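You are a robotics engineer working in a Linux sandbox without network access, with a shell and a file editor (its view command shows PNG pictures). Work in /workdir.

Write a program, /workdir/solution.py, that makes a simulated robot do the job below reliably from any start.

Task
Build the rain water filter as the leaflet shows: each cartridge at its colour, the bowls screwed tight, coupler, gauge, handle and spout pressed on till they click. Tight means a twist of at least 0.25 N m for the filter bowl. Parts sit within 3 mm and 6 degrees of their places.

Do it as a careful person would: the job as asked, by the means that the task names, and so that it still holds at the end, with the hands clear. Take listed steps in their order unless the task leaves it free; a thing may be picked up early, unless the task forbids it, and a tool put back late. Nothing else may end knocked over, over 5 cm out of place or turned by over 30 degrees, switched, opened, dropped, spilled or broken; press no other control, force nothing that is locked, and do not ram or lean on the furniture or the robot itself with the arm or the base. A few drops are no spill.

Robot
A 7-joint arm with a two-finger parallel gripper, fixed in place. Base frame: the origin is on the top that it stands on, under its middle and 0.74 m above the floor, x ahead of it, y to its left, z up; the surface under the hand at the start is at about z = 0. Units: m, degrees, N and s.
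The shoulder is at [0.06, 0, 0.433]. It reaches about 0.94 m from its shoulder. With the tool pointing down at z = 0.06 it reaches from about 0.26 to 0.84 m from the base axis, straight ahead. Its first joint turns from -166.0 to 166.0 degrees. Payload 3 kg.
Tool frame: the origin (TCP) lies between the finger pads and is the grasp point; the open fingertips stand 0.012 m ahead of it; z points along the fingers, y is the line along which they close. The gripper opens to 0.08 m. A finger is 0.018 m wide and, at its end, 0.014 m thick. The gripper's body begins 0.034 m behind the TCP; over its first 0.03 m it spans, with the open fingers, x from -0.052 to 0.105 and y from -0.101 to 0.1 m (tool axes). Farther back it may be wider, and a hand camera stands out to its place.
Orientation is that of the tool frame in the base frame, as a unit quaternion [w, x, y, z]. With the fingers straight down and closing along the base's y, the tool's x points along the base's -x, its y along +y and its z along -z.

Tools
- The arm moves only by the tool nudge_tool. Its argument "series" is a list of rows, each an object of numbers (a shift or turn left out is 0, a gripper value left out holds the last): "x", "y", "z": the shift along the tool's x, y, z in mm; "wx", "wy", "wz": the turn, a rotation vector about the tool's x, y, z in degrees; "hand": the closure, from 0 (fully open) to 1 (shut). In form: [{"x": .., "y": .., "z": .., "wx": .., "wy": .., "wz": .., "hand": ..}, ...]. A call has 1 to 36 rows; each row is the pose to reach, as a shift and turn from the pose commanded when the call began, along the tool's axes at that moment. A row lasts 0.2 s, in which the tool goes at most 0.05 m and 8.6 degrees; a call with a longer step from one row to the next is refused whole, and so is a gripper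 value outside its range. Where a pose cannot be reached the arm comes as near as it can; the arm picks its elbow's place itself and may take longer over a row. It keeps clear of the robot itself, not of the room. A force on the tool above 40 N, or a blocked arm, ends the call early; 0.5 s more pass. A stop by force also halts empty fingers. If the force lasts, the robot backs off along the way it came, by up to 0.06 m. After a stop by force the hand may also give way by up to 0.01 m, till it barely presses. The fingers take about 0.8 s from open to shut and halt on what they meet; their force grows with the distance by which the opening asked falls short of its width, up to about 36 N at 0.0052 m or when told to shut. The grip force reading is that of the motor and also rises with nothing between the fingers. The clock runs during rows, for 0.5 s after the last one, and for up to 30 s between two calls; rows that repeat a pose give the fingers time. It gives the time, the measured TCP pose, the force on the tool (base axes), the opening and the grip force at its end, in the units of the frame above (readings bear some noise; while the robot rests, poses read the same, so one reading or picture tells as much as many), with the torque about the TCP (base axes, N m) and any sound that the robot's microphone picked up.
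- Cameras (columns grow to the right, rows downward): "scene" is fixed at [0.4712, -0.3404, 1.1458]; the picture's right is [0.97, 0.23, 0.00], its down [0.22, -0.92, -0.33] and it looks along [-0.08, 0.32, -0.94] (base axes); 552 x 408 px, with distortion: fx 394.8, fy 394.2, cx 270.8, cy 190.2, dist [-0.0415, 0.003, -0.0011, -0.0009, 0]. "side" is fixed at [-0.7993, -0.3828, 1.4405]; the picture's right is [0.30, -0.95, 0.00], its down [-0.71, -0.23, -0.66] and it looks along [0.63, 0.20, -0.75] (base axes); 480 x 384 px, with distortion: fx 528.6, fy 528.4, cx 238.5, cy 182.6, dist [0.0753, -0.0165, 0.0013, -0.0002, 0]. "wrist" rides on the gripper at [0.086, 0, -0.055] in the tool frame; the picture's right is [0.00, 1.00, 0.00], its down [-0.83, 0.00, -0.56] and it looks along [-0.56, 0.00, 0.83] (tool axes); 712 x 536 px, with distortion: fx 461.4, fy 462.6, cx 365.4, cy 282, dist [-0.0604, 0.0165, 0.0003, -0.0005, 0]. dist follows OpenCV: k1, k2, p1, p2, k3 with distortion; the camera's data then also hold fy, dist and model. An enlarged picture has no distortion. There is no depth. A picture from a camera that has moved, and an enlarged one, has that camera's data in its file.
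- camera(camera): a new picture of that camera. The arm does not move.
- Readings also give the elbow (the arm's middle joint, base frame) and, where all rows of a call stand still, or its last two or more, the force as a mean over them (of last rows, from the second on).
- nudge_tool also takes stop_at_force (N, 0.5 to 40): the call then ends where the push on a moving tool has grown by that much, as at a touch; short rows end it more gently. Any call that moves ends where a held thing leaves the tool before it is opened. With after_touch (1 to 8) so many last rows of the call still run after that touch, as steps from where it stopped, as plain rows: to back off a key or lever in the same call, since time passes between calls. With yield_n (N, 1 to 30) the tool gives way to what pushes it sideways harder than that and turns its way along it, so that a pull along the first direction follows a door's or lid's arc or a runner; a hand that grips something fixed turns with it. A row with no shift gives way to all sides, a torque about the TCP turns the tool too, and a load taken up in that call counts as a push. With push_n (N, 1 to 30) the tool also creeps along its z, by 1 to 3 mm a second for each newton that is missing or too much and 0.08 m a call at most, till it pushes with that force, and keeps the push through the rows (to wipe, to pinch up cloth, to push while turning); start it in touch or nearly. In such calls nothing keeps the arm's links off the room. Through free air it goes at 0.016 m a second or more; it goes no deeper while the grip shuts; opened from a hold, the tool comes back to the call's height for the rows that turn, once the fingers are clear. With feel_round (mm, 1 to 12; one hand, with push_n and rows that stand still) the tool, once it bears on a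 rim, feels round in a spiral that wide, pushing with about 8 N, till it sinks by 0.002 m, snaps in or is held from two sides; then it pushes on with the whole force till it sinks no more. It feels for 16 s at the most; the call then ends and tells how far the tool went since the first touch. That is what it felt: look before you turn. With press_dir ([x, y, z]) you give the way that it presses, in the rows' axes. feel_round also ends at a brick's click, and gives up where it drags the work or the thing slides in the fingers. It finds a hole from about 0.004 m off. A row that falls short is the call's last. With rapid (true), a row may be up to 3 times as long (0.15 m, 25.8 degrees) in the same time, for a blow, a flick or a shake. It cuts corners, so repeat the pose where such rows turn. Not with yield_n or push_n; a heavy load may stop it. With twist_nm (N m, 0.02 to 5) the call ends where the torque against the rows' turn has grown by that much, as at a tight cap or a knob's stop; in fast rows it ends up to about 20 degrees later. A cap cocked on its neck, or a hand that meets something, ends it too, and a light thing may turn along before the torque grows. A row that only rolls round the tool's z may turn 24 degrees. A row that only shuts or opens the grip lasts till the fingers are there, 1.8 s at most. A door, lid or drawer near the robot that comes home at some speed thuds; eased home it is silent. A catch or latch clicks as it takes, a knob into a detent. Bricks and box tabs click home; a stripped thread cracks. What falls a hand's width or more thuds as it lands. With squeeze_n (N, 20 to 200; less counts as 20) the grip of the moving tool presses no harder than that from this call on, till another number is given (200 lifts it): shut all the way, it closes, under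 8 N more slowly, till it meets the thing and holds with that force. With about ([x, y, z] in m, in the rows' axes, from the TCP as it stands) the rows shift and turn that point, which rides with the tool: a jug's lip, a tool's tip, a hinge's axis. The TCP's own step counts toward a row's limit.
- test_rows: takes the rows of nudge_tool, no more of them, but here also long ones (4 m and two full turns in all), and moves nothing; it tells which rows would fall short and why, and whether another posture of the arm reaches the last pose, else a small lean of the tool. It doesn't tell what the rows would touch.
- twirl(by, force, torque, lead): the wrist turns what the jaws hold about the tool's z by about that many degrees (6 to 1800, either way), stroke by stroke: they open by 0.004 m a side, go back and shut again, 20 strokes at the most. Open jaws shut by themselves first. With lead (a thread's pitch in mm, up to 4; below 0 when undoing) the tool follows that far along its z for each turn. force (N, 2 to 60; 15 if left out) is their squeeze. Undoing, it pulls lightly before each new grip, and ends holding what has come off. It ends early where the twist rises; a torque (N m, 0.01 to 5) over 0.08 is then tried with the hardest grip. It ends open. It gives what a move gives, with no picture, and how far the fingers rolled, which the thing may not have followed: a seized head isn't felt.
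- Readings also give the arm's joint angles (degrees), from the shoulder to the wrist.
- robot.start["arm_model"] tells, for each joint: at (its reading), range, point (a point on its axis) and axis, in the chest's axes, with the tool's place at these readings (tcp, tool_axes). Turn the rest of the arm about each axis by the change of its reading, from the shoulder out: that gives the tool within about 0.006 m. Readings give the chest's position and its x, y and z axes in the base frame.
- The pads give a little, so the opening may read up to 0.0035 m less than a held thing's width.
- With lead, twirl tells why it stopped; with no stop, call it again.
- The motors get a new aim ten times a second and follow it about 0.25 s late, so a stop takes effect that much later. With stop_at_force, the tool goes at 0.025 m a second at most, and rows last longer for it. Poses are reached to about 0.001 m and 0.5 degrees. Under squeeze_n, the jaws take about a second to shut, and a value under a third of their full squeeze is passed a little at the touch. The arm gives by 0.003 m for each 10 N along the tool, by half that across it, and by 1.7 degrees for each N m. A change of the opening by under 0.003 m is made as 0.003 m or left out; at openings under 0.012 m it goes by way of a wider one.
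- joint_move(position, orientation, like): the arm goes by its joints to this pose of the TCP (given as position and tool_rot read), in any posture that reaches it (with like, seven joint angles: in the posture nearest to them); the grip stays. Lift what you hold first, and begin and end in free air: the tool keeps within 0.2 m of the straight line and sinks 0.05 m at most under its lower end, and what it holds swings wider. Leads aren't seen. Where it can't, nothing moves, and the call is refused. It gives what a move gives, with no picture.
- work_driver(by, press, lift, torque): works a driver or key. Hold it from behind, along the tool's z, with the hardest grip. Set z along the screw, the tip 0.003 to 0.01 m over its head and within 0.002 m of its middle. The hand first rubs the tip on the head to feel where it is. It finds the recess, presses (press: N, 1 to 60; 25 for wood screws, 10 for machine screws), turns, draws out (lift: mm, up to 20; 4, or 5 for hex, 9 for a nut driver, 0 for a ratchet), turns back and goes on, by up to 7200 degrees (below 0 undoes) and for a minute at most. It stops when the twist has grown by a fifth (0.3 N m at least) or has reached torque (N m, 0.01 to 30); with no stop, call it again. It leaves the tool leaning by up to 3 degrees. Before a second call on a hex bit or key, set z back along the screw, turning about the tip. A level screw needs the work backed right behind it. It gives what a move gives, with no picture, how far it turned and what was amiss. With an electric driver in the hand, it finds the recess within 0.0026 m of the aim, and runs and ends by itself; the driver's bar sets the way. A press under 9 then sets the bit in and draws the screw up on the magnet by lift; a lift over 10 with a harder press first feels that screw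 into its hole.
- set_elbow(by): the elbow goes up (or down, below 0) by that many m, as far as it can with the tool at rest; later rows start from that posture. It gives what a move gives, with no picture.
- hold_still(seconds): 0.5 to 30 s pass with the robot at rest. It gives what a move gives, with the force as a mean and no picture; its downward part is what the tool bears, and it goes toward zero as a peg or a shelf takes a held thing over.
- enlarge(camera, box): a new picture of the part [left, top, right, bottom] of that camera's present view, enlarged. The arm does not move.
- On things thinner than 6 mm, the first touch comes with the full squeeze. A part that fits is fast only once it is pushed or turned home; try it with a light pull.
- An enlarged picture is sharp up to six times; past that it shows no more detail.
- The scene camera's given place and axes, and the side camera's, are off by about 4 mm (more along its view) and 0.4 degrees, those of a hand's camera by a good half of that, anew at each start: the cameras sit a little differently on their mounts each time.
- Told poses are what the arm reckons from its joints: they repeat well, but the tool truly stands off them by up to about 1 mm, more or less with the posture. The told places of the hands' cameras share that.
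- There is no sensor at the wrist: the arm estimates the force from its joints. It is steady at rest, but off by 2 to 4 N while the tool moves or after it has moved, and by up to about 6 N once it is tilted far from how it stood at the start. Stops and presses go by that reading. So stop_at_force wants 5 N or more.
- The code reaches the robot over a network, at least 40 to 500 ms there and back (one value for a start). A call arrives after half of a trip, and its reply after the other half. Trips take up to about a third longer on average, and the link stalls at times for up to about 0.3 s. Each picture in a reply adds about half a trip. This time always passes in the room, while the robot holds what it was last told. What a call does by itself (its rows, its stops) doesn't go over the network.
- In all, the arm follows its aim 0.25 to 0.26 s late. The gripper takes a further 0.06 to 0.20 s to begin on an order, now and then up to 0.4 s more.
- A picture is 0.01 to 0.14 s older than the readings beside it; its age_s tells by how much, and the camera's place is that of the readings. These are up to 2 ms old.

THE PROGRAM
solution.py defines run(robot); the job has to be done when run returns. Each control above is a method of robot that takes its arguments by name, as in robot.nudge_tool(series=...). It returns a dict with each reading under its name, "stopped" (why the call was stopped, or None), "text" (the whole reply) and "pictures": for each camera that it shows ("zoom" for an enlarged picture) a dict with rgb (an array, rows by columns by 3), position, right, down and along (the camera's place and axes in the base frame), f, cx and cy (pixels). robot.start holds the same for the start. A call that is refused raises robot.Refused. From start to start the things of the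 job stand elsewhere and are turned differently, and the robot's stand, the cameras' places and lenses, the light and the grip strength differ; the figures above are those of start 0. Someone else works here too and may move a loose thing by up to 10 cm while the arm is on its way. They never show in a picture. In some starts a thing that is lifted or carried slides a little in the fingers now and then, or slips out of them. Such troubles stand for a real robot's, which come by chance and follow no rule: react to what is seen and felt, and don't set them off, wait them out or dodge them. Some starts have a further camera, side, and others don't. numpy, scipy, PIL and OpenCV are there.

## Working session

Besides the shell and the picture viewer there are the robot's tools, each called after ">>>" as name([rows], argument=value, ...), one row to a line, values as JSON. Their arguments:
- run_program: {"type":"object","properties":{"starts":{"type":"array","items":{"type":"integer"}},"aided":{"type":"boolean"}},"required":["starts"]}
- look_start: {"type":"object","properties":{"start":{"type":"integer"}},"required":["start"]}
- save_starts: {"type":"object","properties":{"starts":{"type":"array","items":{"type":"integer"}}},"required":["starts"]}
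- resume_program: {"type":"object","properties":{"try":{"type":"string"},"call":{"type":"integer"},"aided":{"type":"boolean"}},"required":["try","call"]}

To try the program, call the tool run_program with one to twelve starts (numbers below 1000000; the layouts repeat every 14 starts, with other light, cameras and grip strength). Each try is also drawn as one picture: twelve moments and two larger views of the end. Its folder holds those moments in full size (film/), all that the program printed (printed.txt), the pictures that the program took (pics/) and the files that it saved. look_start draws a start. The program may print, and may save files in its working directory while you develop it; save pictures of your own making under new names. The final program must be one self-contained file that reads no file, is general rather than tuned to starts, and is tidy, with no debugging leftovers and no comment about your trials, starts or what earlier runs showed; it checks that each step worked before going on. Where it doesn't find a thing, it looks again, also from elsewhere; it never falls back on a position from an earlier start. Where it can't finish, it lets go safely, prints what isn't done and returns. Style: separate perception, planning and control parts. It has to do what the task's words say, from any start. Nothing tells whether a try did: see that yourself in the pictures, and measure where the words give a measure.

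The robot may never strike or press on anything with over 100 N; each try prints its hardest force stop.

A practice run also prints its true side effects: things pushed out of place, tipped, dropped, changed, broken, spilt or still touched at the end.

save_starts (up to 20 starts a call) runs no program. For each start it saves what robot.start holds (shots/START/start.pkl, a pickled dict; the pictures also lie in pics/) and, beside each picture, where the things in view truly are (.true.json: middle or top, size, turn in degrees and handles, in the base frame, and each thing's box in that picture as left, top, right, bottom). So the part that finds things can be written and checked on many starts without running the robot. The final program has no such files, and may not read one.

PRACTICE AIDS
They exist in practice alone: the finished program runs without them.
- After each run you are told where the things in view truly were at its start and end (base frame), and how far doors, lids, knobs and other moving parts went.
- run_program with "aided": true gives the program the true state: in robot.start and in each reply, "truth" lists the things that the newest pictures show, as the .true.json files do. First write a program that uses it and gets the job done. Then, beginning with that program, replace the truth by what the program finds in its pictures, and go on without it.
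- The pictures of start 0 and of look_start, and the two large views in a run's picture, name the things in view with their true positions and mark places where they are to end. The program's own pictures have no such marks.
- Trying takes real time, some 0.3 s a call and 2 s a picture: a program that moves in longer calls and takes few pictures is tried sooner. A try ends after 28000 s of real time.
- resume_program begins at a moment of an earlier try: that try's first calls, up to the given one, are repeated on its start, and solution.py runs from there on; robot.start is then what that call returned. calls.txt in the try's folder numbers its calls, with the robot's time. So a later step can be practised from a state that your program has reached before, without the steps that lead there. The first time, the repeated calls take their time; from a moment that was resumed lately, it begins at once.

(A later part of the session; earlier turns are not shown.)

```bash
cd /workdir && cat src/k_job.py
```

```text
class Job(Worker):
    """Surveys the table, and builds the parts in as the leaflet orders."""

    TRIES = 12  # setbacks that one seat may have
    SEEN_HOME = 0.004  # a part that is seen to sit higher than this is not home

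    def __init__(self, robot):
        super().__init__(robot)
        self.labels = {}  # the shade of the colour label at each cartridge's seat
        self.begun, self.built = {}, {}  # the parts that are in their seats, and those that are known to be home
        self.felt = set()  # the seats at which the part was felt or heard to go home
        self.setbacks = collections.Counter()

    def rise(self, angle, radius=0.5, height=0.78):
        """Takes the camera high over the table at a bearing, where it looks straight down."""
        out = heading(angle)
        camera = Pose(self.arm.shoulder * (1, 1, 0) + radius * out + height * Z, np.column_stack([np.cross(out, Z), -out, -Z]))
        posture, cost = self.planner().best_posture([camera @ CAMERA.inverse()])
        if cost >= 2.0:
            raise Setback("the arm cannot get up there")
        self.go(posture)

    def sweep(self, bearings=(-105, -70, -35, 0, 35, 70, 105), **circuit):
        """Views from high up, all round the robot's front."""
        views = []
        for angle in sorted(bearings, reverse=self.hand.q[0] > 0):
            with contextlib.suppress(Setback):
                self.rise(angle, **circuit)
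                views.append(self.look())
        return views

    def views_of(self, points, distance):
        """Views of some points, each from another side."""
        views = []
        for point in points:
            view = self.look_at(point, distance, [view.pose for view in views])
            views += [view] if view else []
        return views

    def survey(self):
        self.hand.call("nudge_tool", series=self.hand.rows(self.hand.way([self.hand.tool.shifted(0.12 * Z)], 0.03)))
        views = self.sweep()
        self.cast = colour_cast(views)
        for view in views:
            view.adjust(self.mount, self.cast)
        if not self.scene.find_furniture(views):
            views += self.sweep((-120, -85, -50, -15, 15, 50, 85, 120), radius=0.42, height=0.7)
            if not self.scene.find_furniture(views):
                raise Setback("the manifold, the rack, the block of fittings or the leaflet is not to be seen")
        near = self.views_of([self.scene.manifold.pose((x, 0, DECK)) for x in (0.1, -0.1, 0.05, -0.05, 0.0)], 0.3)
        near += self.views_of([self.scene.of(HOLDER)[0].centre] * 2, 0.33)
        self.mount = self.scene.calibrate(near, views)
        self.labels = dict(zip(CARTRIDGE_SEATS, self.scene.label_shades(near)))
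        self.scene.find_parts(views + near)
        self.search()

    def confirm(self):
        """Looks from near by at the parts that far views have left in doubt, and drops those that are not there."""
        for part in [thing for thing in self.scene.things if thing.doubtful]:
            view = self.look_at(part.centre, 0.27, part.seen_from[-3:]) if part.doubtful else None
            part.seen_from += [view.pose] if view else []
            for thing in [thing for thing in self.scene.things if view and thing.doubtful]:
                if thing is part or (self.scene.in_sight(view.pose, thing) and view.pixel_size(thing.centre) < 0.0008):
                    self.scene.confirm(view, thing)

    def search_about(self, place, distances):
        views = []
        for distance in distances:
            view = self.look_at(place, distance, [view.pose for view in views]) if self.scene.missing() else None
            if view:
                views.append(view)
                self.scene.refresh(views)
        self.confirm()

    def search(self):
        """Looks for the parts that are missing: about where they were lost, then from high up, then place by place."""
        if self.surprised:
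            self.surprised = False
            self.scene.refresh(self.sweep())
        if self.held and self.scene.missing():
            self.set_aside()
        self.confirm()
        while self.scene.lost_at:
            self.search_about(self.scene.lost_at.pop(), (0.36, 0.42))
        if self.scene.missing():
            self.scene.refresh(self.sweep())
            self.confirm()
        places = np.array([self.arm.shoulder * (1, 1, 0) + radius * heading(angle)
                           for radius, step in ((0.25, 45), (0.5, 30), (0.75, 22)) for angle in range(-135, 136, step)])
        for place in places[self.scene.on_table(places, 0.0)]:
            self.search_about(place, (0.42,))

    def place_of(self, seat):
        place = self.scene.manifold.pose @ seat.pose
        return swivelled(SPOUT, place) if seat.kind is SPOUT else place

    def goal_of(self, seat):
        """The pose in which a part is let go at its seat."""
        return self.place_of(seat).shifted(Z * seat.proud)

    def locator(self, seat, pose):
        """What tells from views where a pose at a seat lies."""
        under = self.built[CARTRIDGE_SEATS[PLUG_SEATS.index(seat)]] if seat.kind is PLUG else self.scene.manifold
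        return lambda views: self.scene.correction(views, under, pose.p, self.held) @ pose

    def part_for(self, seat):
        """The loose part for a seat: the cartridge of its colour, or else the one that is nearest."""
        if seat.kind in self.scene.missing() or self.surprised:
            self.search()
        elif not self.held:
            self.confirm()
        loose = [thing for thing in self.scene.of(seat.kind) if not thing.fixed]
        if not loose or (seat.kind is CARTRIDGE and CARTRIDGE in self.scene.missing()):
            raise Setback("it is not to be found")
        if seat.kind is CARTRIDGE:
            seats = sorted((other for other in self.labels if other not in self.built), key=self.labels.get)
            return sorted(loose, key=lambda thing: thing.shade)[seats.index(seat)]
        if self.held in loose:
            return self.held
        loose.sort(key=lambda thing: np.linalg.norm(thing.centre - self.place_of(seat).p))
        return loose[self.setbacks[seat] // 3 % len(loose)]

    def set_aside(self):
        """Puts the held part on the table; after many setbacks with it, by touch alone."""
        station = self.planner().put_down(self.grasp)
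        if station is None:
            raise Setback("there is no way to put it down")
        if self.strikes > 3:
            self.go(station.posture)
            self.lay_down()
        else:
            self.put_down(station)

    def draw_out(self, part, seat):
        """Draws a small part that the hand cannot get at into the open; tells whether there was a way to."""
        for rake in [rake for rake in self.scene.of(COUPLER) if not rake.fixed and part.kind in (PLUG, STRAINER)]:
            transfer = self.planner(part).raking(self.goal_of(seat), rake)
            if transfer:
                self.pick(rake, transfer.pick)
                self.rake(part, transfer.place)
                self.set_aside()
                return True
        return False

    def move_away(self, part, point, limit):
        """Moves a loose part away from a point, if that costs less than a limit; tells whether it has."""
        transfer = self.planner(part).out_of_the_way(point, limit)
        if transfer:
            self.pick(part, transfer.pick)
            self.put_down(transfer.place)
        return transfer is not None

    def push_out(self, part, seat=None):
        """Pushes a part that the hand cannot take into the open; tells whether there was a way to."""
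        station = self.planner(part).pushing(seat and self.goal_of(seat))
        if station:
            self.push(part, station)
        return station is not None

    def make_room(self, part, seat):
        """Moves away one of the loose parts that keep the hand from another; tells whether there was one."""
        def free_without(others):
            planner = Planner(self.arm, self.scene, part, self.shunned, others)
            return planner.next_transfer(self.goal_of(seat))[0] or planner.pushing(self.goal_of(seat))

        near = [other for other in self.scene.things if other.kind in PARTS and not other.fixed and other is not part
                and np.linalg.norm(other.centre - part.centre) < 0.14 + other.kind.shape.size]
        if not (near and free_without(near)):
            return False
        for other in sorted(near, key=lambda other: -np.linalg.norm((other.centre - part.centre)[:2])):
            fewer = [one for one in near if one is not other]
            near = fewer if fewer and free_without(fewer) else near
        return any(self.move_away(other, part.centre, 10.0) for other in near)

    def hemmed_in(self):
        """The small parts that would be hard to get at by the time of their turn, each with a seat; the outer ones first."""
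        found = []
        for seat, before in ((PLUG_SEATS[1], CARTRIDGE_SEATS), (STRAINER_SEAT, BOWL_SEATS)):
            later = self.scene.with_things([Thing(other.kind, self.place_of(other), True) for other in before])
            found += [(part, seat) for part in self.scene.of(seat.kind)
                      if Planner(self.arm, later, part).next_transfer(self.goal_of(seat))[1] > 5.0]
        return sorted(found, key=lambda pair: -np.linalg.norm((pair[0].centre - self.arm.shoulder)[:2]))

    def clear_pockets(self):
        """Moves the parts that are hemmed in to the open table, while the manifold is still bare."""
        moved = []
        for _ in range(8):
            if self.held:
                self.set_aside()
            self.search()
            found = [(part, seat) for part, seat in self.hemmed_in() if part not in moved]
            part = next((part for part, _ in found if self.move_away(part, part.centre, 6.0)), None)
            moved.append(part)
            if part is None and not any(self.draw_out(*pair) for pair in found):
                break

    def bring(self, seat):
        """Gets the part for a seat into the fingers, by way of the table if need be; returns the station at the seat."""
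        goal = self.goal_of(seat)
        for _ in range(5):
            part = self.part_for(seat)
            if self.held:
                station = self.held is part and self.grasp.inserts and self.planner().reach([self.grasp], part.kind.alike(goal))
                if station and station.cost < 7 and self.strikes % 4 < 3:
                    return station
                self.set_aside()
                continue
            transfer, _ = self.planner(part).next_transfer(goal)
            if transfer:
                self.pick(part, transfer.pick)
                if np.linalg.norm(transfer.place.pose.p - goal.p) < 1e-6:
                    return transfer.place
                self.put_down(transfer.place)
            elif not (self.push_out(part, seat) or self.make_room(part, seat) or self.draw_out(part, seat) or self.push_out(part)):
                part.doubtful = True
                del self.shunned[:len(self.shunned) // 2 + 1]
                raise Setback("the hand cannot get at it")
        raise Setback("it does not come upright")

    def is_home(self, seat):
        """Whether the part in a seat was felt or heard to go home, and is seen there. It is lost if no view shows it."""
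        part, place, views, heights = self.begun[seat], self.place_of(seat), [], []
        for attempt in range(3):
            view = self.look_at(part.centre, 0.22, [view.pose for view in views]) if attempt else self.look()
            views += [view] if view else []
            height = view and self.scene.height_at(view, part, place, seat.depth)
            heights += [] if height is None else [max(height, 0.0)]
            if heights and (min(heights) < self.SEEN_HOME or seat not in self.felt):
                break
        if not heights:
            self.felt.discard(seat)
            self.scene.lose(self.begun.pop(seat), part.centre)
            raise Setback("it is not at its seat")
        part.pose = place.shifted(Z * min(heights))
        return seat in self.felt and min(heights) < self.SEEN_HOME

    def set_in(self, seat):
        """Brings a part to its seat; tells whether that has made it fast, as far as the hand can feel or hear."""
        station = self.bring(seat)
        part, locate = self.held, self.locator(seat, self.goal_of(seat))
        try:
            if seat.kind is SEAL:
                self.hang_seal(station, locate)
                return False
            return self.insert(seat, station, locate) and seat.kind is not BOWL
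        finally:
            if self.held is None and part in self.scene.things:
                part.pose, part.fixed, self.begun[seat] = self.goal_of(seat), True, part

    def make_fast(self, seat):
        """Presses or screws home the part that sits in a seat; tells whether the hand felt or heard it get there."""
        part, place = self.begun[seat], self.place_of(seat)
        planner = self.planner(part)
        if seat.kind is SEAL:
            station = planner.reach(SEAL_PRESSES, SEAL.alike(place))
        elif seat.kind is BOWL:
            station = planner.screwing(place)
        else:
            station = planner.reach([grasp for grasp in grasps(part.kind) if grasp.inserts], part.kind.alike(part.pose))
        if station is None:
            raise Setback("the hand cannot get at it in its seat")
        locate = self.locator(seat, station.pose)
        self.shunned.append(station.posture)
        if seat.kind is SEAL:
            return self.press_seal(seat, station, locate)
        return self.screw(station, locate) if seat.kind is BOWL else self.press_again(seat, part, station, locate)

    def note_seated(self):
        """Counts the loose parts that have come to sit in a seat of theirs as set in."""
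        for seat, part in itertools.product(self.open_step(), self.scene.things):
            if part.kind is seat.kind and not part.fixed and part is not self.held and seat not in self.begun:
                place = self.place_of(seat)
                pose = part.kind.nearest(part.pose, place)
                off = pose.p - place.p
                centred = np.linalg.norm(off[:2]) < (0.01 if part.kind is BOWL else 0.005)
                if centred and abs(off[2]) < seat.depth + 0.02 and pose.axis[2] > 0.98:
                    part.pose, part.fixed, self.begun[seat] = pose, True, part

    def build(self, seat):
        """Builds a part in at a seat. One that will not go home is taken out and set in anew."""
        if seat not in self.begun and (seat.kind in self.scene.missing() or self.surprised):
            self.search()
        self.note_seated()
        if seat in self.begun and seat not in self.felt and seat.kind is not SEAL and self.setbacks[seat] % 3 == 2:
            self.begun.pop(seat).fixed = False
        if seat not in self.begun and self.set_in(seat):
            self.felt.add(seat)
        if not self.is_home(seat):
            if self.held:
                self.set_aside()
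            if self.make_fast(seat):
                self.felt.add(seat)
            if not self.is_home(seat):
                raise Setback("it is not yet home")
        self.built[seat] = self.begun.pop(seat)
        self.built[seat].pose = self.place_of(seat)

    def open_seats(self):
        return [seat for step in LEAFLET for seat in step if seat not in self.built]

    def open_step(self):
        """The seats that are still open in the leaflet's first step that has any."""
        step = next(step for step in LEAFLET if any(seat not in self.built for seat in step))
        return [seat for seat in step if seat not in self.built]

    def next_seat(self):
        """The seat to do now: of the bosses, those near the robot first. One with many setbacks has to wait."""
        seats = self.open_step()
        if seats[0].kind in (SEAL, CARTRIDGE, PLUG, BOWL):
            seats.sort(key=lambda seat: np.linalg.norm((self.place_of(seat).p - self.arm.shoulder)[:2]))
        return min(seats, key=lambda seat: self.setbacks[seat] // 5)

    def attempt(self, name, action, *arguments):
        """Tries a step; after a setback the hand is back in free air."""
        try:
            action(*arguments)
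            return True
        except Setback as setback:
            print(f"{name}: {setback}")
            self.strikes += 1
            with contextlib.suppress(Setback):
                self.retreat()
                self.check_hold()
            return False

    def work(self):
        if not self.labels:
            if not any(self.attempt("survey", self.survey) for _ in range(3)):
                return
            any(self.attempt("clearing", self.clear_pockets) for _ in range(4))
        while self.open_seats():
            seat = self.next_seat()
            if self.attempt(seat.name, self.build, seat):
                self.shunned.clear()
            else:
                self.setbacks[seat] += 1
                if self.setbacks[seat] >= self.TRIES:
                    break

    def finish(self):
        """Puts down what is still held, leaves the hand clear, and tells what is not done."""
        for _ in range(3):
            if self.held:
                self.attempt("putting down", self.set_aside)
        if self.held:
            self.attempt("letting go", self.lay_down)
        self.attempt("withdrawing", self.retreat)
        self.attempt("withdrawing", self.rise, 0.0)
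        undone = [seat.name for seat in self.open_seats()]
        print("Not done: " + ", ".join(undone) if undone else "The filter is built.")


def run(robot):
    job = Job(robot)
    try:
        job.work()
    finally:
        job.finish()
```

```bash
cd /workdir && cat src/g_scene.py
```

```text
def brightness(view, points):
    """The log brightness of those points that a view shows."""
    rows, columns, _ = view.cells(view.project(points[view.visible(points)]))
    return np.log(view.rgb[rows, columns].mean(-1) + 8.0)


def dial_turned(view, pose, screens=()):
    """The gauge's pose, turned about its axis so that the coloured arcs of its dial lie as a view shows them."""
    def features(tints):
        slope = ndimage.gaussian_filter1d(tints, 4, axis=-2, order=1, mode="wrap")
        return np.concatenate([tints - tints.mean(-2, keepdims=True), 30 * slope], -1) * (1, 2, 1, 2)

    drawn = np.zeros((360, 2))
    for start, end, tint in DIAL_ARCS:
        drawn[np.arange(start, end)] = tint
    ring = np.array([DIAL_RADIUS * heading(angle + 0.5) + DIAL_HEIGHT * Z for angle in range(360)])
    shown = ndimage.minimum_filter1d(view.visible(pose(ring), screens), 15, mode="wrap")
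    if shown.mean() < 0.5 or unit(view.pose.p - pose.p) @ pose.axis < 0.25:
        return pose
    shifts = np.array([(x, y, 0) for x, y in itertools.product(steps(-0.0015, 0.0015, 0.0005), repeat=2)])
    pixels = view.project(pose(ring + shifts[:, None])).astype(np.float32)
    seen = features(cv2.remap(view.tints(), pixels, None, cv2.INTER_LINEAR)) * shown[:, None]
    turned = np.array([np.roll(features(drawn), angle, 0) * shown[:, None] for angle in range(360)])
    seen, turned = seen.reshape(len(shifts), -1), unit(turned.reshape(360, -1))
    likeness = unit(seen) @ turned.T
    merit = likeness * np.linalg.norm(seen, axis=1, keepdims=True)
    best = np.unravel_index(merit.argmax(), merit.shape)
    return pose @ Pose(R=turn(Z, best[1])) if likeness[best] > 0.55 else pose


def fit_held_bowl(view, pose, tool):
    """Where a bowl sits in the fingers. What shows through its glass misleads, so a great shift needs strong proof."""
    eye = pose.inverse()(view.pose.p)
    shape = BOWL_END_ON if np.hypot(*eye[:2]) < 0.04 and eye[2] > 0.14 else BOWL.shape
    fits = {EdgeFitter([view], shape, pose, doubt((slide, 0.0005, slide), (0.4, swing, 0.4)), tool).run(2000): handicap
            for slide, swing, handicap in ((0.0015, 2, 0.0), (0.003, 5, 0.02), (0.008, 15, 0.15))}
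    return max(fits, key=lambda fit: fit.support - fits[fit])


def fit_held(view, part, tool):
    """Where a part sits in the fingers: it may have slid along the pads, most of all lengthwise, and turned between them."""
    def fit_about(pose, slide, swing, tries):
        return EdgeFitter([view], shape, pose, doubt((slide, 0.0005, slide), (twist, swing, twist)), tool).run(tries)

    def evidence(fit):
        """The edges that are met, less those that are not. Edges across the part tell the most about a slide."""
        sighting = Sighting(view, shape, fit.pose, (), 0.0003)
        across = np.minimum(np.abs(unit(sighting.slope) @ fit.pose.axis) / 0.4, 1) ** 2
        return (1 + 1.5 * across) @ (sighting.trust(0.0) - 0.35), len(across)

    if part.kind is BOWL:
        return fit_held_bowl(view, part.pose, tool)
    shape, twist = part.kind.shape, 0.7 if part.kind.round else 2.5
    low, high = shape.bounds[:, 2] - part.pose.inverse()(tool.p)[2]
    fits = [fit_about(part.pose, 0.0015, 2.0, 500), fit_about(part.pose, 0.006, 10.0, 4000)]
    fits += [fit_about(part.pose.ahead(-slid), 0.002, 3.0, 500)
             for slid in steps(-0.048, 0.048, 0.006) if low - 0.004 < slid < high + 0.008 and abs(slid) > 0.004]
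    sums, counts = np.array([evidence(fit) for fit in fits]).T
    merits = sums / (counts.max() + 6) + 0.4 * np.array([fit.support for fit in fits])
    fit = fit_about(fits[merits.argmax()].pose, 0.003, 5.0, 1500) if merits.max() > merits[0] + 0.055 else fits[0]
    return Fit(dial_turned(view, fit.pose), fit.support) if part.kind is GAUGE else fit


class Scene:
    """What is known of the table and of the things on it."""

    FURNITURE = {MANIFOLD: DECK, HOLDER: HOLDER_TOP, RACK: 0.01, BOARD: 0.002}
    PLAIN_TO_SEE, SURE, LIKELY = 0.62, 0.5, 0.38  # shares of edges that are met

    def __init__(self):
        self.things, self.table = [Thing(STAND, Pose(), fixed=True)], None
        self.lost_at, self.mishaps = [], 0  # where parts have been lost, and how many in all
        self.sockets = {}  # for a kind of part, its hole in the block of fittings
        self.random = np.random.default_rng(0)

    def of(self, kind):
        return [thing for thing in self.things if thing.kind is kind]

    @property
    def manifold(self):
        return self.of(MANIFOLD)[0]

    def missing(self):
        return [kind for kind, count in PARTS.items() if len(self.of(kind)) < count]

    def lose(self, part, place):
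        self.things.remove(part)
        self.lost_at.append(place)
        self.mishaps += 1

    def with_things(self, more):
        scene = copy.copy(self)
        scene.things = self.things + more
        return scene

    def covers(self, views, but=()):
        return [Cover(view, [thing for thing in self.things if thing not in but], self.table) for view in views]

    def screens(self, point, but=()):
        """The bodies that may hide something at a point."""
        return [thing.body for thing in self.things if thing not in but
                and np.linalg.norm(thing.centre - point) < thing.kind.shape.size + 0.15]

    def on_table(self, points, slack):
        """Which points lie over the table, clear of its edge and near enough to matter."""
        local = (points - self.table.mean(0)) @ unit(self.table[[1, 3]] - self.table[0]).T
        return (np.abs(local) < TABLE_TOP[2, :2] - 0.01 + slack).all(1) & (np.hypot(*points.T[:2]) < 1.1)

    def level(self, points):
        """The height of the top that things at these points would rest on."""
        heights = np.zeros(len(points))
        for kind, top in ((RACK, RACK_TOP), (HOLDER, HOLDER_TOP), (MANIFOLD, DECK)):
            for thing in self.of(kind):
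                heights[(np.abs(thing.pose.inverse()(points)) < kind.shape.bounds[1])[:, :2].all(1)] = top
        return heights

    def holes(self, kind):
        """The upright poses that the block of fittings and the manifold offer a part."""
        places = [holder.pose @ Pose((HOLDER_PITCH * x, HOLDER_PITCH * y, HOLDER_TOP - kind.stem))
                  for holder in self.of(HOLDER) for x, y in itertools.product((-1, 0, 1), repeat=2)]
        places += [(self.manifold.pose @ seat.pose).shifted(Z * height) for step in LEAFLET for seat in step
                   for height in steps(0, seat.depth, 0.009) if seat.kind is kind and self.manifold.fixed and self.mishaps]
        return [place @ Pose(R=turn(Z, yaw)) for place in places for yaw in range(0, 1 if kind.round else 360, 15)]

    def find_furniture(self, views):
        """Finds the table and the big things, and brings the views into line with them."""
        if self.table is None:
            self.table = Plan(self.covers(views), 0.0).table_corners()
        self.things = [thing for thing in self.things if thing.fixed or thing.kind in PARTS]
        for kind, height in self.FURNITURE.items():
            if not self.of(kind):
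                score, pose = Plan(self.covers(views), height).match(kind)
                spread = doubt(np.array([0.025, 0.025, 0]) * kind.shape.size, (0, 0, 2))
                fit = max((EdgeFitter(views, kind.shape, pose @ Pose(R=turn(Z, yaw)), spread).run(800)
                           for yaw in (0, 180)), key=lambda fit: fit.support)
                if score > 0.3 and fit.support > 0.25:
                    self.things.append(Thing(kind, fit.pose))
        fit_mount(views, [thing for thing in self.things if thing.kind in self.FURNITURE], doubt(0, (0.01, 0.2, 0.2)))
        return all(map(self.of, self.FURNITURE))

    def candidates(self, views, kind, allowed, known=(), keep=12, leaning=False):
        """Fits of a kind that the views suggest, the best first. Known things are those that are looked for anew."""
        seeds = self.holes(kind) + [thing.pose for thing in known]
        seeds = [pose for pose in seeds if allowed(pose(kind.shape.centre)[None], 0.0)[0]]
        search = PaintSearch(kind, self.covers(views, known), self.random)
        found = search.run(kind.rests, allowed, self.level, seeds, keep)
        poses = [pose for score, pose in found if score > 0.25]
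        for centre in [pose(kind.shape.centre) for pose in poses if kind is PLUG]:
            if all(pose.axis[2] < 0.99 or np.linalg.norm(pose(kind.shape.centre) - centre) > 0.01 for pose in poses):
                poses.append(search.polish(Pose([*centre[:2], *self.level(centre[None])]))[1])
        fits = [self.fit_resting(views, kind, pose, known) for pose in poses]
        if leaning and all(fit.support < self.PLAIN_TO_SEE for fit in fits):
            found = found[:3] + search.run(kind.leanings, allowed, self.level, [], 5, 6000)[:3]
            fits += [self.fit_leaning(views, kind, pose, known)
                     for pose in [thing.pose for thing in known] + [pose for score, pose in found if score > 0.15]]
        return sorted((fit for fit in fits if fit.support > self.LIKELY), key=lambda fit: -(
            fit.support + 0.5 * search.score(fit.pose)[0] + 0.1 * (fit.pose.axis[2] > 0.99 or kind.leans(fit.pose))))

    def settled(self, kind, pose):
        """A pose, brought to rest on the top beneath it or in a hole of that, if it nearly does."""
        over = pose(kind.shape.points(kind.shape.size / 20))[:, 2].min() - self.level(pose(kind.shape.centre)[None])[0]
        over = min(over, over + kind.stem, key=abs)
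        return pose.shifted(-Z * over) if abs(over) < 0.004 else pose

    def fit_resting(self, views, kind, pose, known=(), tries=200):
        """A fit near a pose. One that is a rest of the part stays so, and one that is askew in a hole keeps its depth."""
        if kind.leans(pose) and kind.stem and pose.axis[2] > 0.99:
            pose, spread = self.settled(kind, pose), doubt((0.002, 0.002, 0.0003), 3)
        elif kind.leans(pose):
            spread = doubt(0.002, 3)
        else:
            pose = self.settled(kind, pose)
            spread = doubt((0.002, 0.002, 0.0003), (0.5, 0.5, 4) if abs(pose.axis[2]) < 0.99 else (0, 0, 4 * (not kind.round)))
        return EdgeFitter(views, kind.shape, pose, spread, screens=self.screens(pose.p, known)).run(tries)

    def fit_leaning(self, views, kind, pose, known=()):
        """A fit, about a pose, of a part that may lean on something. Its freedom counts against it."""
        frame = Pose(pose(kind.shape.centre), axes_about(pose(kind.shape.centre) - views[-1].pose.p))
        spread = doubt((0.0025, 0.0025, 0.008), 12)
        fit = EdgeFitter(views, kind.shape, pose, spread, frame, self.screens(pose.p, known)).run(6000)
        sunk = fit.pose(kind.shape.points(kind.shape.size / 20))[:, 2].min() < -0.004
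        return Fit(fit.pose, fit.support - 0.12 if kind.leans(fit.pose) and not sunk else 0.0)

    def overlaps(self, kind, pose, but=()):
        points = pose(kind.shape.points(kind.shape.size / 6))
        return any((shape.distance(other.inverse()(points)) < -0.003).mean() > 0.03 or
                   (shape is kind.shape and np.linalg.norm(other(shape.centre) - pose(shape.centre)) < 0.02)
                   for shape, other in self.screens(pose.p, but) if shape is not HOLDER.shape)

    def find_parts(self, views):
        """Adds the missing parts that the views show: first the plain cases, then the doubtful ones."""
        for least, leaning in ((self.SURE, False), (self.SURE, False), (self.LIKELY, False), (self.SURE, True)):
            for kind in self.missing():
                for fit in self.candidates(views, kind, self.on_table, leaning=leaning):
                    if kind in self.missing() and fit.support > least and not self.overlaps(kind, fit.pose):
                        part = Thing(kind, fit.pose)
                        part.doubtful = (fit.support < self.SURE + 0.05 or kind is CARTRIDGE or leaning
                                         or sum(self.shows(view, part) for view in views) < 2)
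                        self.things.append(part)
                        self.study(views, part)

    def note_socket(self, part):
        """Remembers the hole in which the gauge or the spout stands: they do not stand well anywhere else."""
        if part.kind in (GAUGE, SPOUT) and part.pose.axis[2] > 0.99 and part.pose.p[2] < HOLDER_TOP - 0.008:
            if self.level(part.pose.p[None])[0] == HOLDER_TOP:
                self.sockets[part.kind] = Pose(part.pose.p)

    def study(self, views, thing):
        """Notes what a part's shape does not tell: a cartridge's shade, and how the gauge's dial is turned."""
        self.note_socket(thing)
        if thing.kind is CARTRIDGE:
            thing.shade = self.shade(views, thing)
        if thing.kind is GAUGE:
            for view in sorted(views, key=lambda view: -view.pixel_size(thing.centre)):
                thing.pose = dial_turned(view, thing.pose, self.screens(thing.centre, [thing]))

    def shows(self, view, thing):
        """Whether most of a thing would be in a view."""
        points = thing.pose(thing.kind.shape.points(thing.kind.shape.size / 4))
        return view.visible(points, self.screens(thing.centre, [thing])).mean() > 0.5

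    def in_sight(self, camera, thing):
        """Whether a thing lies near the middle of the picture of a camera at a pose."""
        return angle_between(camera.axis, thing.centre - camera.p) < 24

    def find_again(self, views, part, thorough):
        """The pose of a part near where it was, or None. A thorough look also tries other ways for it to lie."""
        kind, centre = part.kind, part.centre
        fit = self.fit_resting(views, kind, part.pose, [part])
        if thorough or fit.support < self.SURE:
            fits = [other for other in self.candidates(views, kind, lambda points, slack: np.linalg.norm(
                points - centre, axis=1) < 0.03 + slack, [part], 6, True) if not self.overlaps(kind, other.pose, [part])]
            if fits and fits[0].support > fit.support + (0.2 if fit.support > self.PLAIN_TO_SEE else 0.05):
                fit = fits[0]
        if fit.support < self.LIKELY:
            return None
        if kind is GAUGE:
            pose = Pose(fit.pose.p, turn_onto(part.pose.axis, fit.pose.axis) @ part.pose.R)
            return dial_turned(views[-1], pose, self.screens(centre, [part]))
        return kind.nearest(fit.pose, part.pose) if kind.round else fit.pose

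    def confirm(self, view, part):
        """Keeps or drops a doubtful part by a near view of its place."""
        if self.shows(view, part):
            pose, part.doubtful = self.find_again([view], part, True), False
            if pose is None:
                self.things.remove(part)
            else:
                part.pose = pose
                self.study([view], part)

    def refresh(self, views):
        """Drops the loose parts that the views show to be gone, and adds those that they show anew."""
        for thing in [thing for thing in self.things if thing.kind in PARTS and not thing.fixed]:
            showing = [view for view in views if self.shows(view, thing)]
            if showing and self.fit_resting(showing, thing.kind, thing.pose, [thing]).support < 0.3:
                self.things.remove(thing)
        self.find_parts(views)

    def calibrate(self, near, far):
        """The camera's mount, from near views of the furniture; all views and the furniture are set right with it."""
        mount, furniture = Pose(), [thing for thing in self.things if thing.kind in self.FURNITURE]
        for view in near + far:
            view.adjust(mount, view.cast)
        self.manifold.pose = EdgeFitter(near, *self.manifold.body, doubt((0.004, 0.004, 0), (0, 0, 0.7))).run().pose
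        mount = fit_mount(near, [self.manifold], doubt(0.003, 0.4))
        for view in near + far:
            view.adjust(mount, view.cast)
        for thing in furniture:
            if thing is not self.manifold:
                thing.pose = EdgeFitter(near + far, *thing.body, doubt((0.004, 0.004, 0), (0, 0, 1.5))).run().pose
        self.manifold.fixed = True
        return mount

    def correction(self, views, thing, point, held=None):
        """The small move that takes a fixed thing, about a point, to where near views show it."""
        spread = doubt((0.001, 0.001, 0.0005), 0.15 if thing.kind is MANIFOLD else (0.7, 0.7, 0))
        screens = [other.body for other in self.things if other not in (thing, held) and other.fixed and other.kind in PARTS]
        fit = EdgeFitter(views, *thing.body, spread, Pose(point), screens).run(400)
        return fit.pose @ thing.pose.inverse() if fit.support > 0.25 else Pose()

    def height_at(self, view, part, place, depth):
        """How far above its place a view shows a part to sit, or None if it is not there."""
        place = self.correction([view], self.manifold, place.p) @ place
        screens = [(shape, pose.shifted(-0.0015 * Z)) for shape, pose in self.screens(place.p, [part])]
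        spread = doubt((0.0005, 0.0005, 0.002), (1.0, 1.0, 0 if part.kind.round else 3))
        fits = [EdgeFitter([view], part.kind.shape, place.shifted(Z * height), spread, screens=screens, least_seen=0.25).run(300)
                for height in steps(0, depth, 0.006)]
        heights = [float((fit.pose(part.kind.shape.centre) - place(part.kind.shape.centre))[2]) for fit in fits]
        support, height = max(((fit.support, height) for fit, height in zip(fits, heights)),
                              key=lambda pair: pair[0] - 4 * abs(pair[1]))
        return height if support > self.LIKELY else None

    def shade(self, views, thing):
        """How bright the side of a cartridge is, against the table about it."""
        points, normals, _ = thing.kind.shape.surface(0.004)
        side = normals[:, :2] @ np.ones(2) != 0
        side &= (points * normals).sum(1) > 0.015
        points, normals = thing.pose(points[side]), normals[side] @ thing.pose.R.T
        shades = []
        for view in views:
            own = brightness(view, points[(unit(view.pose.p - points) * normals).sum(1) > 0.15])
            table = np.log(view.rgb[view.paints[TABLE] > 150].mean(-1) + 8.0)
            if len(own) and len(table):
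                shades += list(own - np.median(table))
        return np.median(shades) if shades else 0.0

    def label_shades(self, views):
        """How bright the colour label at each boss is, against the deck beside it."""
        patch = np.array([(x, y, DECK) for x in steps(-0.016, 0.016, 0.004) for y in (-0.002, 0.0, 0.002)])
        shades = []
        for x in BOSS_X:
            pairs = [[brightness(view, self.manifold.pose(patch + (x + shift, LABEL_Y, 0))) for shift in (0, 0.047)]
                     for view in views]
            shades.append(np.median([np.median(label) - np.median(deck) for label, deck in pairs if len(label) and len(deck)]))
        return shades
```

```bash
cd /workdir && cat src/c_kit.py
```

```text
# ======================================================================================
# The kit and the robot, as shapes (mm)
# ======================================================================================

def cylinder(radius, bottom, top, paint=PLAIN, at=(0, 0, 0)):
    return Lathe([(0, bottom), (radius, bottom), (radius, top), (0, top)], paint, at)


def tube(inner, outer, bottom, top, paint=PLAIN, at=(0, 0, 0), smooth=()):
    return Lathe([(inner, bottom), (outer, bottom), (outer, top), (inner, top)], paint, at, smooth)


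def at_mm(place):
    return (1000 * place[0], 1000 * place[1], 0)


class Kind:
    """A sort of thing: its shape and the ways in which it can rest on a level top.

    A rest is a turn about x and then about y, the usual one first; the leanings are poses that need a prop.
    Let go in a tipping pose, it falls into a more upright rest. The symmetry tells in how many turns about z
    the thing is the same. The stem is the length by which it sinks into a hole.
    """

    def __init__(self, name, shape, paint, rests=((0, 0),), symmetry=24, stem=0.0, reversible=False, tipping=()):
        self.name, self.shape, self.paint, self.stem, self.reversible = name, shape, paint, stem, reversible
        self.twins = [Pose(R=turn(Z, 360 * k / symmetry)) for k in range(symmetry)]
        self.round = all(isinstance(solid, Lathe) for solid in shape.solids)
        self.rests, self.tipping = ([self.on_level(turn(Y, about_y) @ turn(X, about_x)) for about_x, about_y in turns]
                                    for turns in (rests, tipping))
        self.leanings = [self.on_level(turn(Y, tilt) @ turn(Z, spin)) for tilt in range(15, 90 if reversible else 180, 15)
                         for spin in range(0, 360 // symmetry, 30)]

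    def on_level(self, R):
        """The pose with a certain turn in which the thing's lowest point is at no height."""
        return Pose(-Z * (self.shape.points(self.shape.size / 20) @ R[2]).min(), R)

    def leans(self, pose):
        """Whether a pose is none of the rests, nor upright."""
        if self.round:
            return all(abs(angle_between(pose.axis * way, Z) - angle_between(rest.axis, Z)) > 2.0
                       for rest in self.rests for way in (1, -1)[:1 + self.reversible])
        return all(angle_between((pose @ twin).R[2], up) > 2.0 for twin in self.twins for up in [Z] + [rest.R[2] for rest in self.rests])

    def alike(self, pose):
        """The poses in which the thing is as good as at a given one."""
        return [pose @ twin for twin in self.twins]

    def nearest(self, pose, other):
        """The pose that is as good as a given one and turned the least from another."""
        if self.reversible and pose.axis @ other.axis < 0:
            pose = pose @ Pose().turned(turn(X, 180), self.shape.centre)
        if len(self.twins) > 4:
            return Pose(pose.p, turn_onto(other.axis, pose.axis) @ other.R)
        return min(self.alike(pose), key=lambda twin: twin.gap_to(other)[1])


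class Thing:
    """Something on the table, where it was last seen. A part that is built in is fixed."""

    def __init__(self, kind, pose, fixed=False):
        self.kind, self.pose, self.fixed = kind, pose, fixed
        self.shade = 0.0  # how bright it is, which tells the cartridges apart
        self.doubtful, self.seen_from = False, []  # whether it wants a look from near by, and whence it has had one

    @property
    def centre(self):
        return self.pose(self.kind.shape.centre)

    @property
    def body(self):
        return self.kind.shape, self.pose


# The manifold's x runs to its inlet, its y to the side with the colour labels.
DECK, BOSS_TOP, SPIGOT_TOP = 0.040, 0.058, 0.076
BOSS_X = (0.095, 0.0, -0.095)
INLET, GAUGE_PORT = (0.180, -0.028), (0.180, 0.028)
TAP_STEM, SPOUT_PORT = (-0.168, -0.030), (-0.182, 0.026)
LABEL_Y = 0.0435
DIAL_HEIGHT, DIAL_RADIUS = 0.038, 0.0132
DIAL_ARCS = ((-45, 9, (0.8, -0.35)), (9, 61, (0.8, 0.25)), (61, 225, (-0.15, 0.35)))  # from, to, tint
THREAD_PITCH = 0.003
TIGHT = 0.75  # N m: the twist that a bowl must have, and as much again as its reading may be off

BOSSES = [Lathe([(0, 40), (24, 40), (24, 56), (23, 58), (7.4, 58), (7.4, 72), (5.8, 76), (0, 76)],
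                at=at_mm((x, 0)), smooth=(1, 2)) for x in BOSS_X]
LABELS = [Block((1000 * x - 22, 37, 39.9), (1000 * x + 22, 50, 40.1)) for x in BOSS_X]
INLET_PIPE = Lathe([(6.5, 50), (10.55, 50), (10.55, 68.7), (9.4, 72), (6.5, 72)], BRASS, at_mm(INLET), (0, 2))
GAUGE_SOCKET = tube(5.5, 11, 40, 58, BLUE, at_mm(GAUGE_PORT), (0,))
SPOUT_SOCKET = tube(6.5, 12, 40, 62, BLUE, at_mm(SPOUT_PORT), (0,))
BLADE = Block((-172.5, -32.5, 51), (-163.5, -27.5, 64), BRASS, 0.7)
MANIFOLD = Kind("manifold", Shape(
    *BOSSES, *LABELS, INLET_PIPE, GAUGE_SOCKET, SPOUT_SOCKET, BLADE,
    unseen=[Block((-220, -55, 0), (220, 55, 39.7), rounding=4), Block((-242, -11, 0), (242, 11, 7)),
            cylinder(15, 40, 50, BRASS, at_mm(INLET)), cylinder(11, 40, 52, BRASS, at_mm(TAP_STEM))]),
    PLAIN, symmetry=1)

# A part's origin is the middle of its foot, its z its axis as it is built in.
SEAL = Kind("seal", Shape(tube(25.1, 29.7, 0, 4.5, RED)), RED, [(0, 0), (0, 90)], reversible=True, tipping=[(0, 60), (0, 72)])
CARTRIDGE = Kind("cartridge", Shape(tube(9, 18.8, 0, 90)), PLAIN, [(0, 0), (0, 90)], reversible=True)
PLUG = Kind("plug", Shape(
    Lathe([(0, 0), (6.5, 0), (8, 2), (8, 10), (17.5, 10), (17.5, 13), (7, 14), (7, 27), (6, 28), (0, 28)],
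          BLUE, smooth=(2, 3))), BLUE, [(0, 0), (0, 41), (0, 127), (0, 180)], stem=0.010, tipping=[(0, 60)])
STRAINER = Kind("strainer", Shape(
    Lathe([(0, 0), (5, 0), (6, 2), (6, 10), (9.8, 10), (9.8, 12), (6.15, 12), (6.15, 26), (3.9, 28), (0, 28)],
          smooth=(2, 3))), PLAIN, [(0, 0), (0, 65), (0, 104)], stem=0.010)
BOWL = Kind("bowl", Shape(
    tube(24.6, 29.3, 0, 17, BLUE, smooth=(3,)),
    Lathe([(24.6, 17), (28.2, 17), (28.2, 125), (22, 130), (0, 130), (0, 126), (24.6, 124)], GLASS,
          smooth=(0, 1, 3, 6))), GLASS, [(0, 0), (0, 90), (0, 180)])
BOWL_END_ON = Shape(  # the two rings that show from beyond its closed end: its mouth and its shoulder
    tube(24.6, 24.7, 0, 0.1, smooth=(1, 2, 3)), tube(28.1, 28.2, 124.9, 125, smooth=(0, 1, 3)))
COUPLER = Kind("coupler", Shape(
    Lathe([(11, 0), (15.9, 0), (15.9, 19), (14.7, 21), (14.7, 47), (7.45, 51), (6.2, 57), (7.45, 57), (6.2, 65),
           (7.45, 65), (5.8, 73), (0, 73), (0, 42), (11, 42)], GREEN, smooth=(0, 2, 3, 6, 8, 13))),
    GREEN, [(0, 0), (0, 90)])
GAUGE = Kind("gauge", Shape(
    Lathe([(0, 23), (20, 23), (20, 38), (17.7, 38), (0, 38)]),
    Lathe([(0, 0), (5, 0), (5, 16), (9, 16), (9, 23), (0, 23)], BRASS)),
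    PLAIN, [(0, 57), (0, 90), (0, 180), (0, 0)], symmetry=1, stem=0.016)
HANDLE = Kind("handle", Shape(
    Block((-23, -4.2, 16), (23, 4.2, 32), BLUE, 2.5), Block((-9.7, -7.8, 0), (9.7, 7.8, 16.2), BLUE, 0.7)),
    BLUE, [(0, 0), (103, 0), (180, 0), (0, 51)], symmetry=2, tipping=[(15, 0)])
NECK = [(0, 0, 44), (0, 0, 125), (0.8, 0, 132), (4, 0, 139.5), (11, 0, 147), (20, 0, 151.3), (30, 0, 152.3),
        (40, 0, 151.3), (49, 0, 147), (56, 0, 139.5), (59.2, 0, 132), (60, 0, 125), (60, 0, 117)]
SPOUT = Kind("spout", Shape(
    Lathe([(0, 0), (6, 0), (6, 18), (11, 18), (11, 42), (4.8, 46), (0, 46)]),
    *[Rod(start, end, 4.8) for start, end in zip(NECK, NECK[1:])]),
    PLAIN, [(93.5, 0), (-93.5, 0)], symmetry=1, stem=0.018)

PARTS = {BOWL: 3, SEAL: 3, COUPLER: 1, PLUG: 3, CARTRIDGE: 3, GAUGE: 1, HANDLE: 1, SPOUT: 1, STRAINER: 1}
# Where the fingers may pinch a part: the ends of the line between the pads, the width there,
# the turns about z of the closing direction (0 is along y), and a cost.
GRIPS = {
    CARTRIDGE: [((0, 0, 60), (0, 0, 90), 37.6, [0], 0.0), ((0, 0, 25), (0, 0, 60), 37.6, [0], 0.4)],
    PLUG: [((0, 0, 15), (0, 0, 28), 14, [0], 0.0), ((0, 0, 10), (0, 0, 13), 35, [0], 1.5)],
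    STRAINER: [((0, 0, 13), (0, 0, 26), 12.3, [0], 0.0), ((0, 0, 10), (0, 0, 12), 19.6, [0], 2.5)],
    BOWL: [((0, 0, 97), (0, 0, 125), 58.6, [0], 0.0), ((0, 0, 50), (0, 0, 85), 58.6, [0], 0.0),
           ((0, 0, 2), (0, 0, 20), 58.6, [0], 0.5)],
    COUPLER: [((0, 0, 28), (0, 0, 47), 29.4, [0], 0.0), ((0, 0, 2), (0, 0, 19), 31.8, [0], 1.5),
              ((0, 0, 56), (0, 0, 72), 14.9, [0], 2.0)],
    GAUGE: [((0, 0, 24), (0, 0, 38), 40, range(0, 360, 15), 0.0), ((0, 0, 1), (0, 0, 16), 10, range(0, 360, 30), 1.5)],
    HANDLE: [((x, 0, 18), (x, 0, 32), 8.4, [0], abs(x) / 10) for x in (0, -7, 7, -14, 14)]
    + [((0, 0, 18), (0, 0, 32), 46, [90], 0.5), ((0, 0, 1), (0, 0, 15), 19.4, [90], 1.5)],
    SPOUT: [((0, 0, 120), (4, 0, 139.5), 9.6, [0, 180], 0.3), ((0, 0, 60), (0, 0, 110), 9.6, range(0, 360, 30), 0.2),
            ((0, 0, 22), (0, 0, 42), 22, range(0, 360, 30), 0.0)]}

# The furniture of the job: the table, the block of fittings, the seals' rack and the leaflet's board.
TABLE_TOP = np.array([(-1, -1, 0), (1, -1, 0), (1, 1, 0), (-1, 1, 0)]) * (0.725, 0.435, 0)
HOLDER_TOP, HOLDER_PITCH = 0.025, 0.062
HOLDER = Kind("block of fittings", Shape(Block((-93, -93, 0), (93, 93, 25), WOOD)), WOOD, symmetry=4)
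RACK_TOP = 0.016
RACK = Kind("rack", Shape(Block((-140, -29, 0), (140, 29, 7), WOOD), Block((-141, -8, 7), (141, 8, 16), WOOD)),
            WOOD, symmetry=2)
BOARD = Kind("leaflet", Shape(
    Leaning(Block((-210, -2, 0), (210, 0, 300)), Pose((0, 0.097, 0.001), turn(X, 30))),
    unseen=[Block((-210, -97, 0), (210, 95, 2)), Leaning(Block((-128, -12, 0), (128, 0, 262)), Pose((0, -0.075, 0), turn(X, -5)))]),
    PLAIN, symmetry=1)

# The robot's stand in the base frame, its hand in the tool's frame, and balls round its links.
STAND = Kind("stand", Shape(
    Block((-190, -134, 0), (146, 215, 100)), cylinder(45, 100, 120, at=(-160, 165, 0)),
    Block((-95, -95, 100), (60, 95, 200)), cylinder(62, 100, 500, at=(60, 0, 0)),
    Lathe([(0, 100), (85, 100), (75, 130), (62, 240), (0, 240)], at=(60, 0, 0))), PLAIN, symmetry=1)
POLE = np.array([-0.16, 0.165])
FOOT, FOOT_RADIUS = np.array([0.06, 0.0, 0.16]), 0.1  # the ball about the arm's foot that nothing may enter
JAW_RANGE, FINGER_TIP = 0.08, 0.012
HAND = Shape(Block((-21, -102, -112), (21, 102, -34)), Block((-52, -17, -85), (-21, 17, -48)),
             Block((77, -15, -82), (110, 15, -50)), Rod((25, 0, -95), (85, 0, -72), 12),
             cylinder(44, -170, -108), Block((-28, -88, -150), (28, 0, -112)))
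CAMERA = Pose((0.0856, 0.0, -0.0536), np.column_stack([Y, unit([-0.827, 0, -0.562]), unit([-0.562, 0, 0.827])]))
ARM_BALLS = [  # link, middle, radius
    (2, (0, 0, -80), 60), (2, (80, 40, 0), 65), (3, (0, 0, 40), 65), (3, (-80, 80, 0), 62),
    (4, (0, 0, -220), 60), (4, (0, 50, -170), 50), (4, (0, 80, -120), 36), (4, (0, 85, -70), 36),
    (4, (0, 70, 0), 58), (5, (0, 0, 0), 56), (5, (85, 30, 0), 54), (5, (85, -10, 0), 52)]
WRIST_BALLS = slice(5, None)
SELF_MARGIN = 0.012  # the arm keeps at least this far from itself


@functools.cache
def fingers(gap_mm):
    """The two fingers at an opening, in the tool's frame."""
    return Shape(*[Block((-width, side * (gap_mm / 2 + inner), back), (width, side * (gap_mm / 2 + outer), front))
                   for side in (-1, 1) for width, inner, outer, back, front
                   in ((9, 0, 15, -6, 12), (11, 8, 19, -14, -6), (12, 10, 25, -34, -14))])


class Seat:
    """Where a part goes, in the manifold's frame.

    Heights are in mm: that of its foot when it is home, when it meets the seat's mouth, and when it is let go.
    The pushes (N) are tried in turn to set it.
    """

    def __init__(self, name, kind, place, home, mouth, let_go=None, pushes=(30.0, 36.0), clicks=False, yaw=0.0):
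        self.name, self.kind, self.pushes, self.clicks = name, kind, pushes, clicks
        self.pose = Pose((*place, home / 1000), turn(Z, yaw))
        self.depth, self.proud = (mouth - home) / 1000, ((let_go or home) - home) / 1000


def on_bosses(kind, *heights, **more):
    return [Seat(f"{kind.name} {number}", kind, (x, 0), *heights, **more) for number, x in enumerate(BOSS_X, 1)]


SEAL_SEATS, CARTRIDGE_SEATS = on_bosses(SEAL, 40, 58, 58), on_bosses(CARTRIDGE, 58, 76, pushes=(12.0, 30.0))
PLUG_SEATS, BOWL_SEATS = on_bosses(PLUG, 138, 148), on_bosses(BOWL, 45, 58, 52, pushes=(8.0,))
STRAINER_SEAT = Seat("strainer", STRAINER, INLET, 62, 72)
LEAFLET = [SEAL_SEATS, CARTRIDGE_SEATS, PLUG_SEATS, BOWL_SEATS, [STRAINER_SEAT],
           [Seat("coupler", COUPLER, INLET, 50, 74, clicks=True), Seat("gauge", GAUGE, GAUGE_PORT, 42, 58, clicks=True, yaw=180)],
           [Seat("spout", SPOUT, SPOUT_PORT, 44, 62, clicks=True, yaw=90), Seat("handle", HANDLE, TAP_STEM, 52, 64, clicks=True)]]
```

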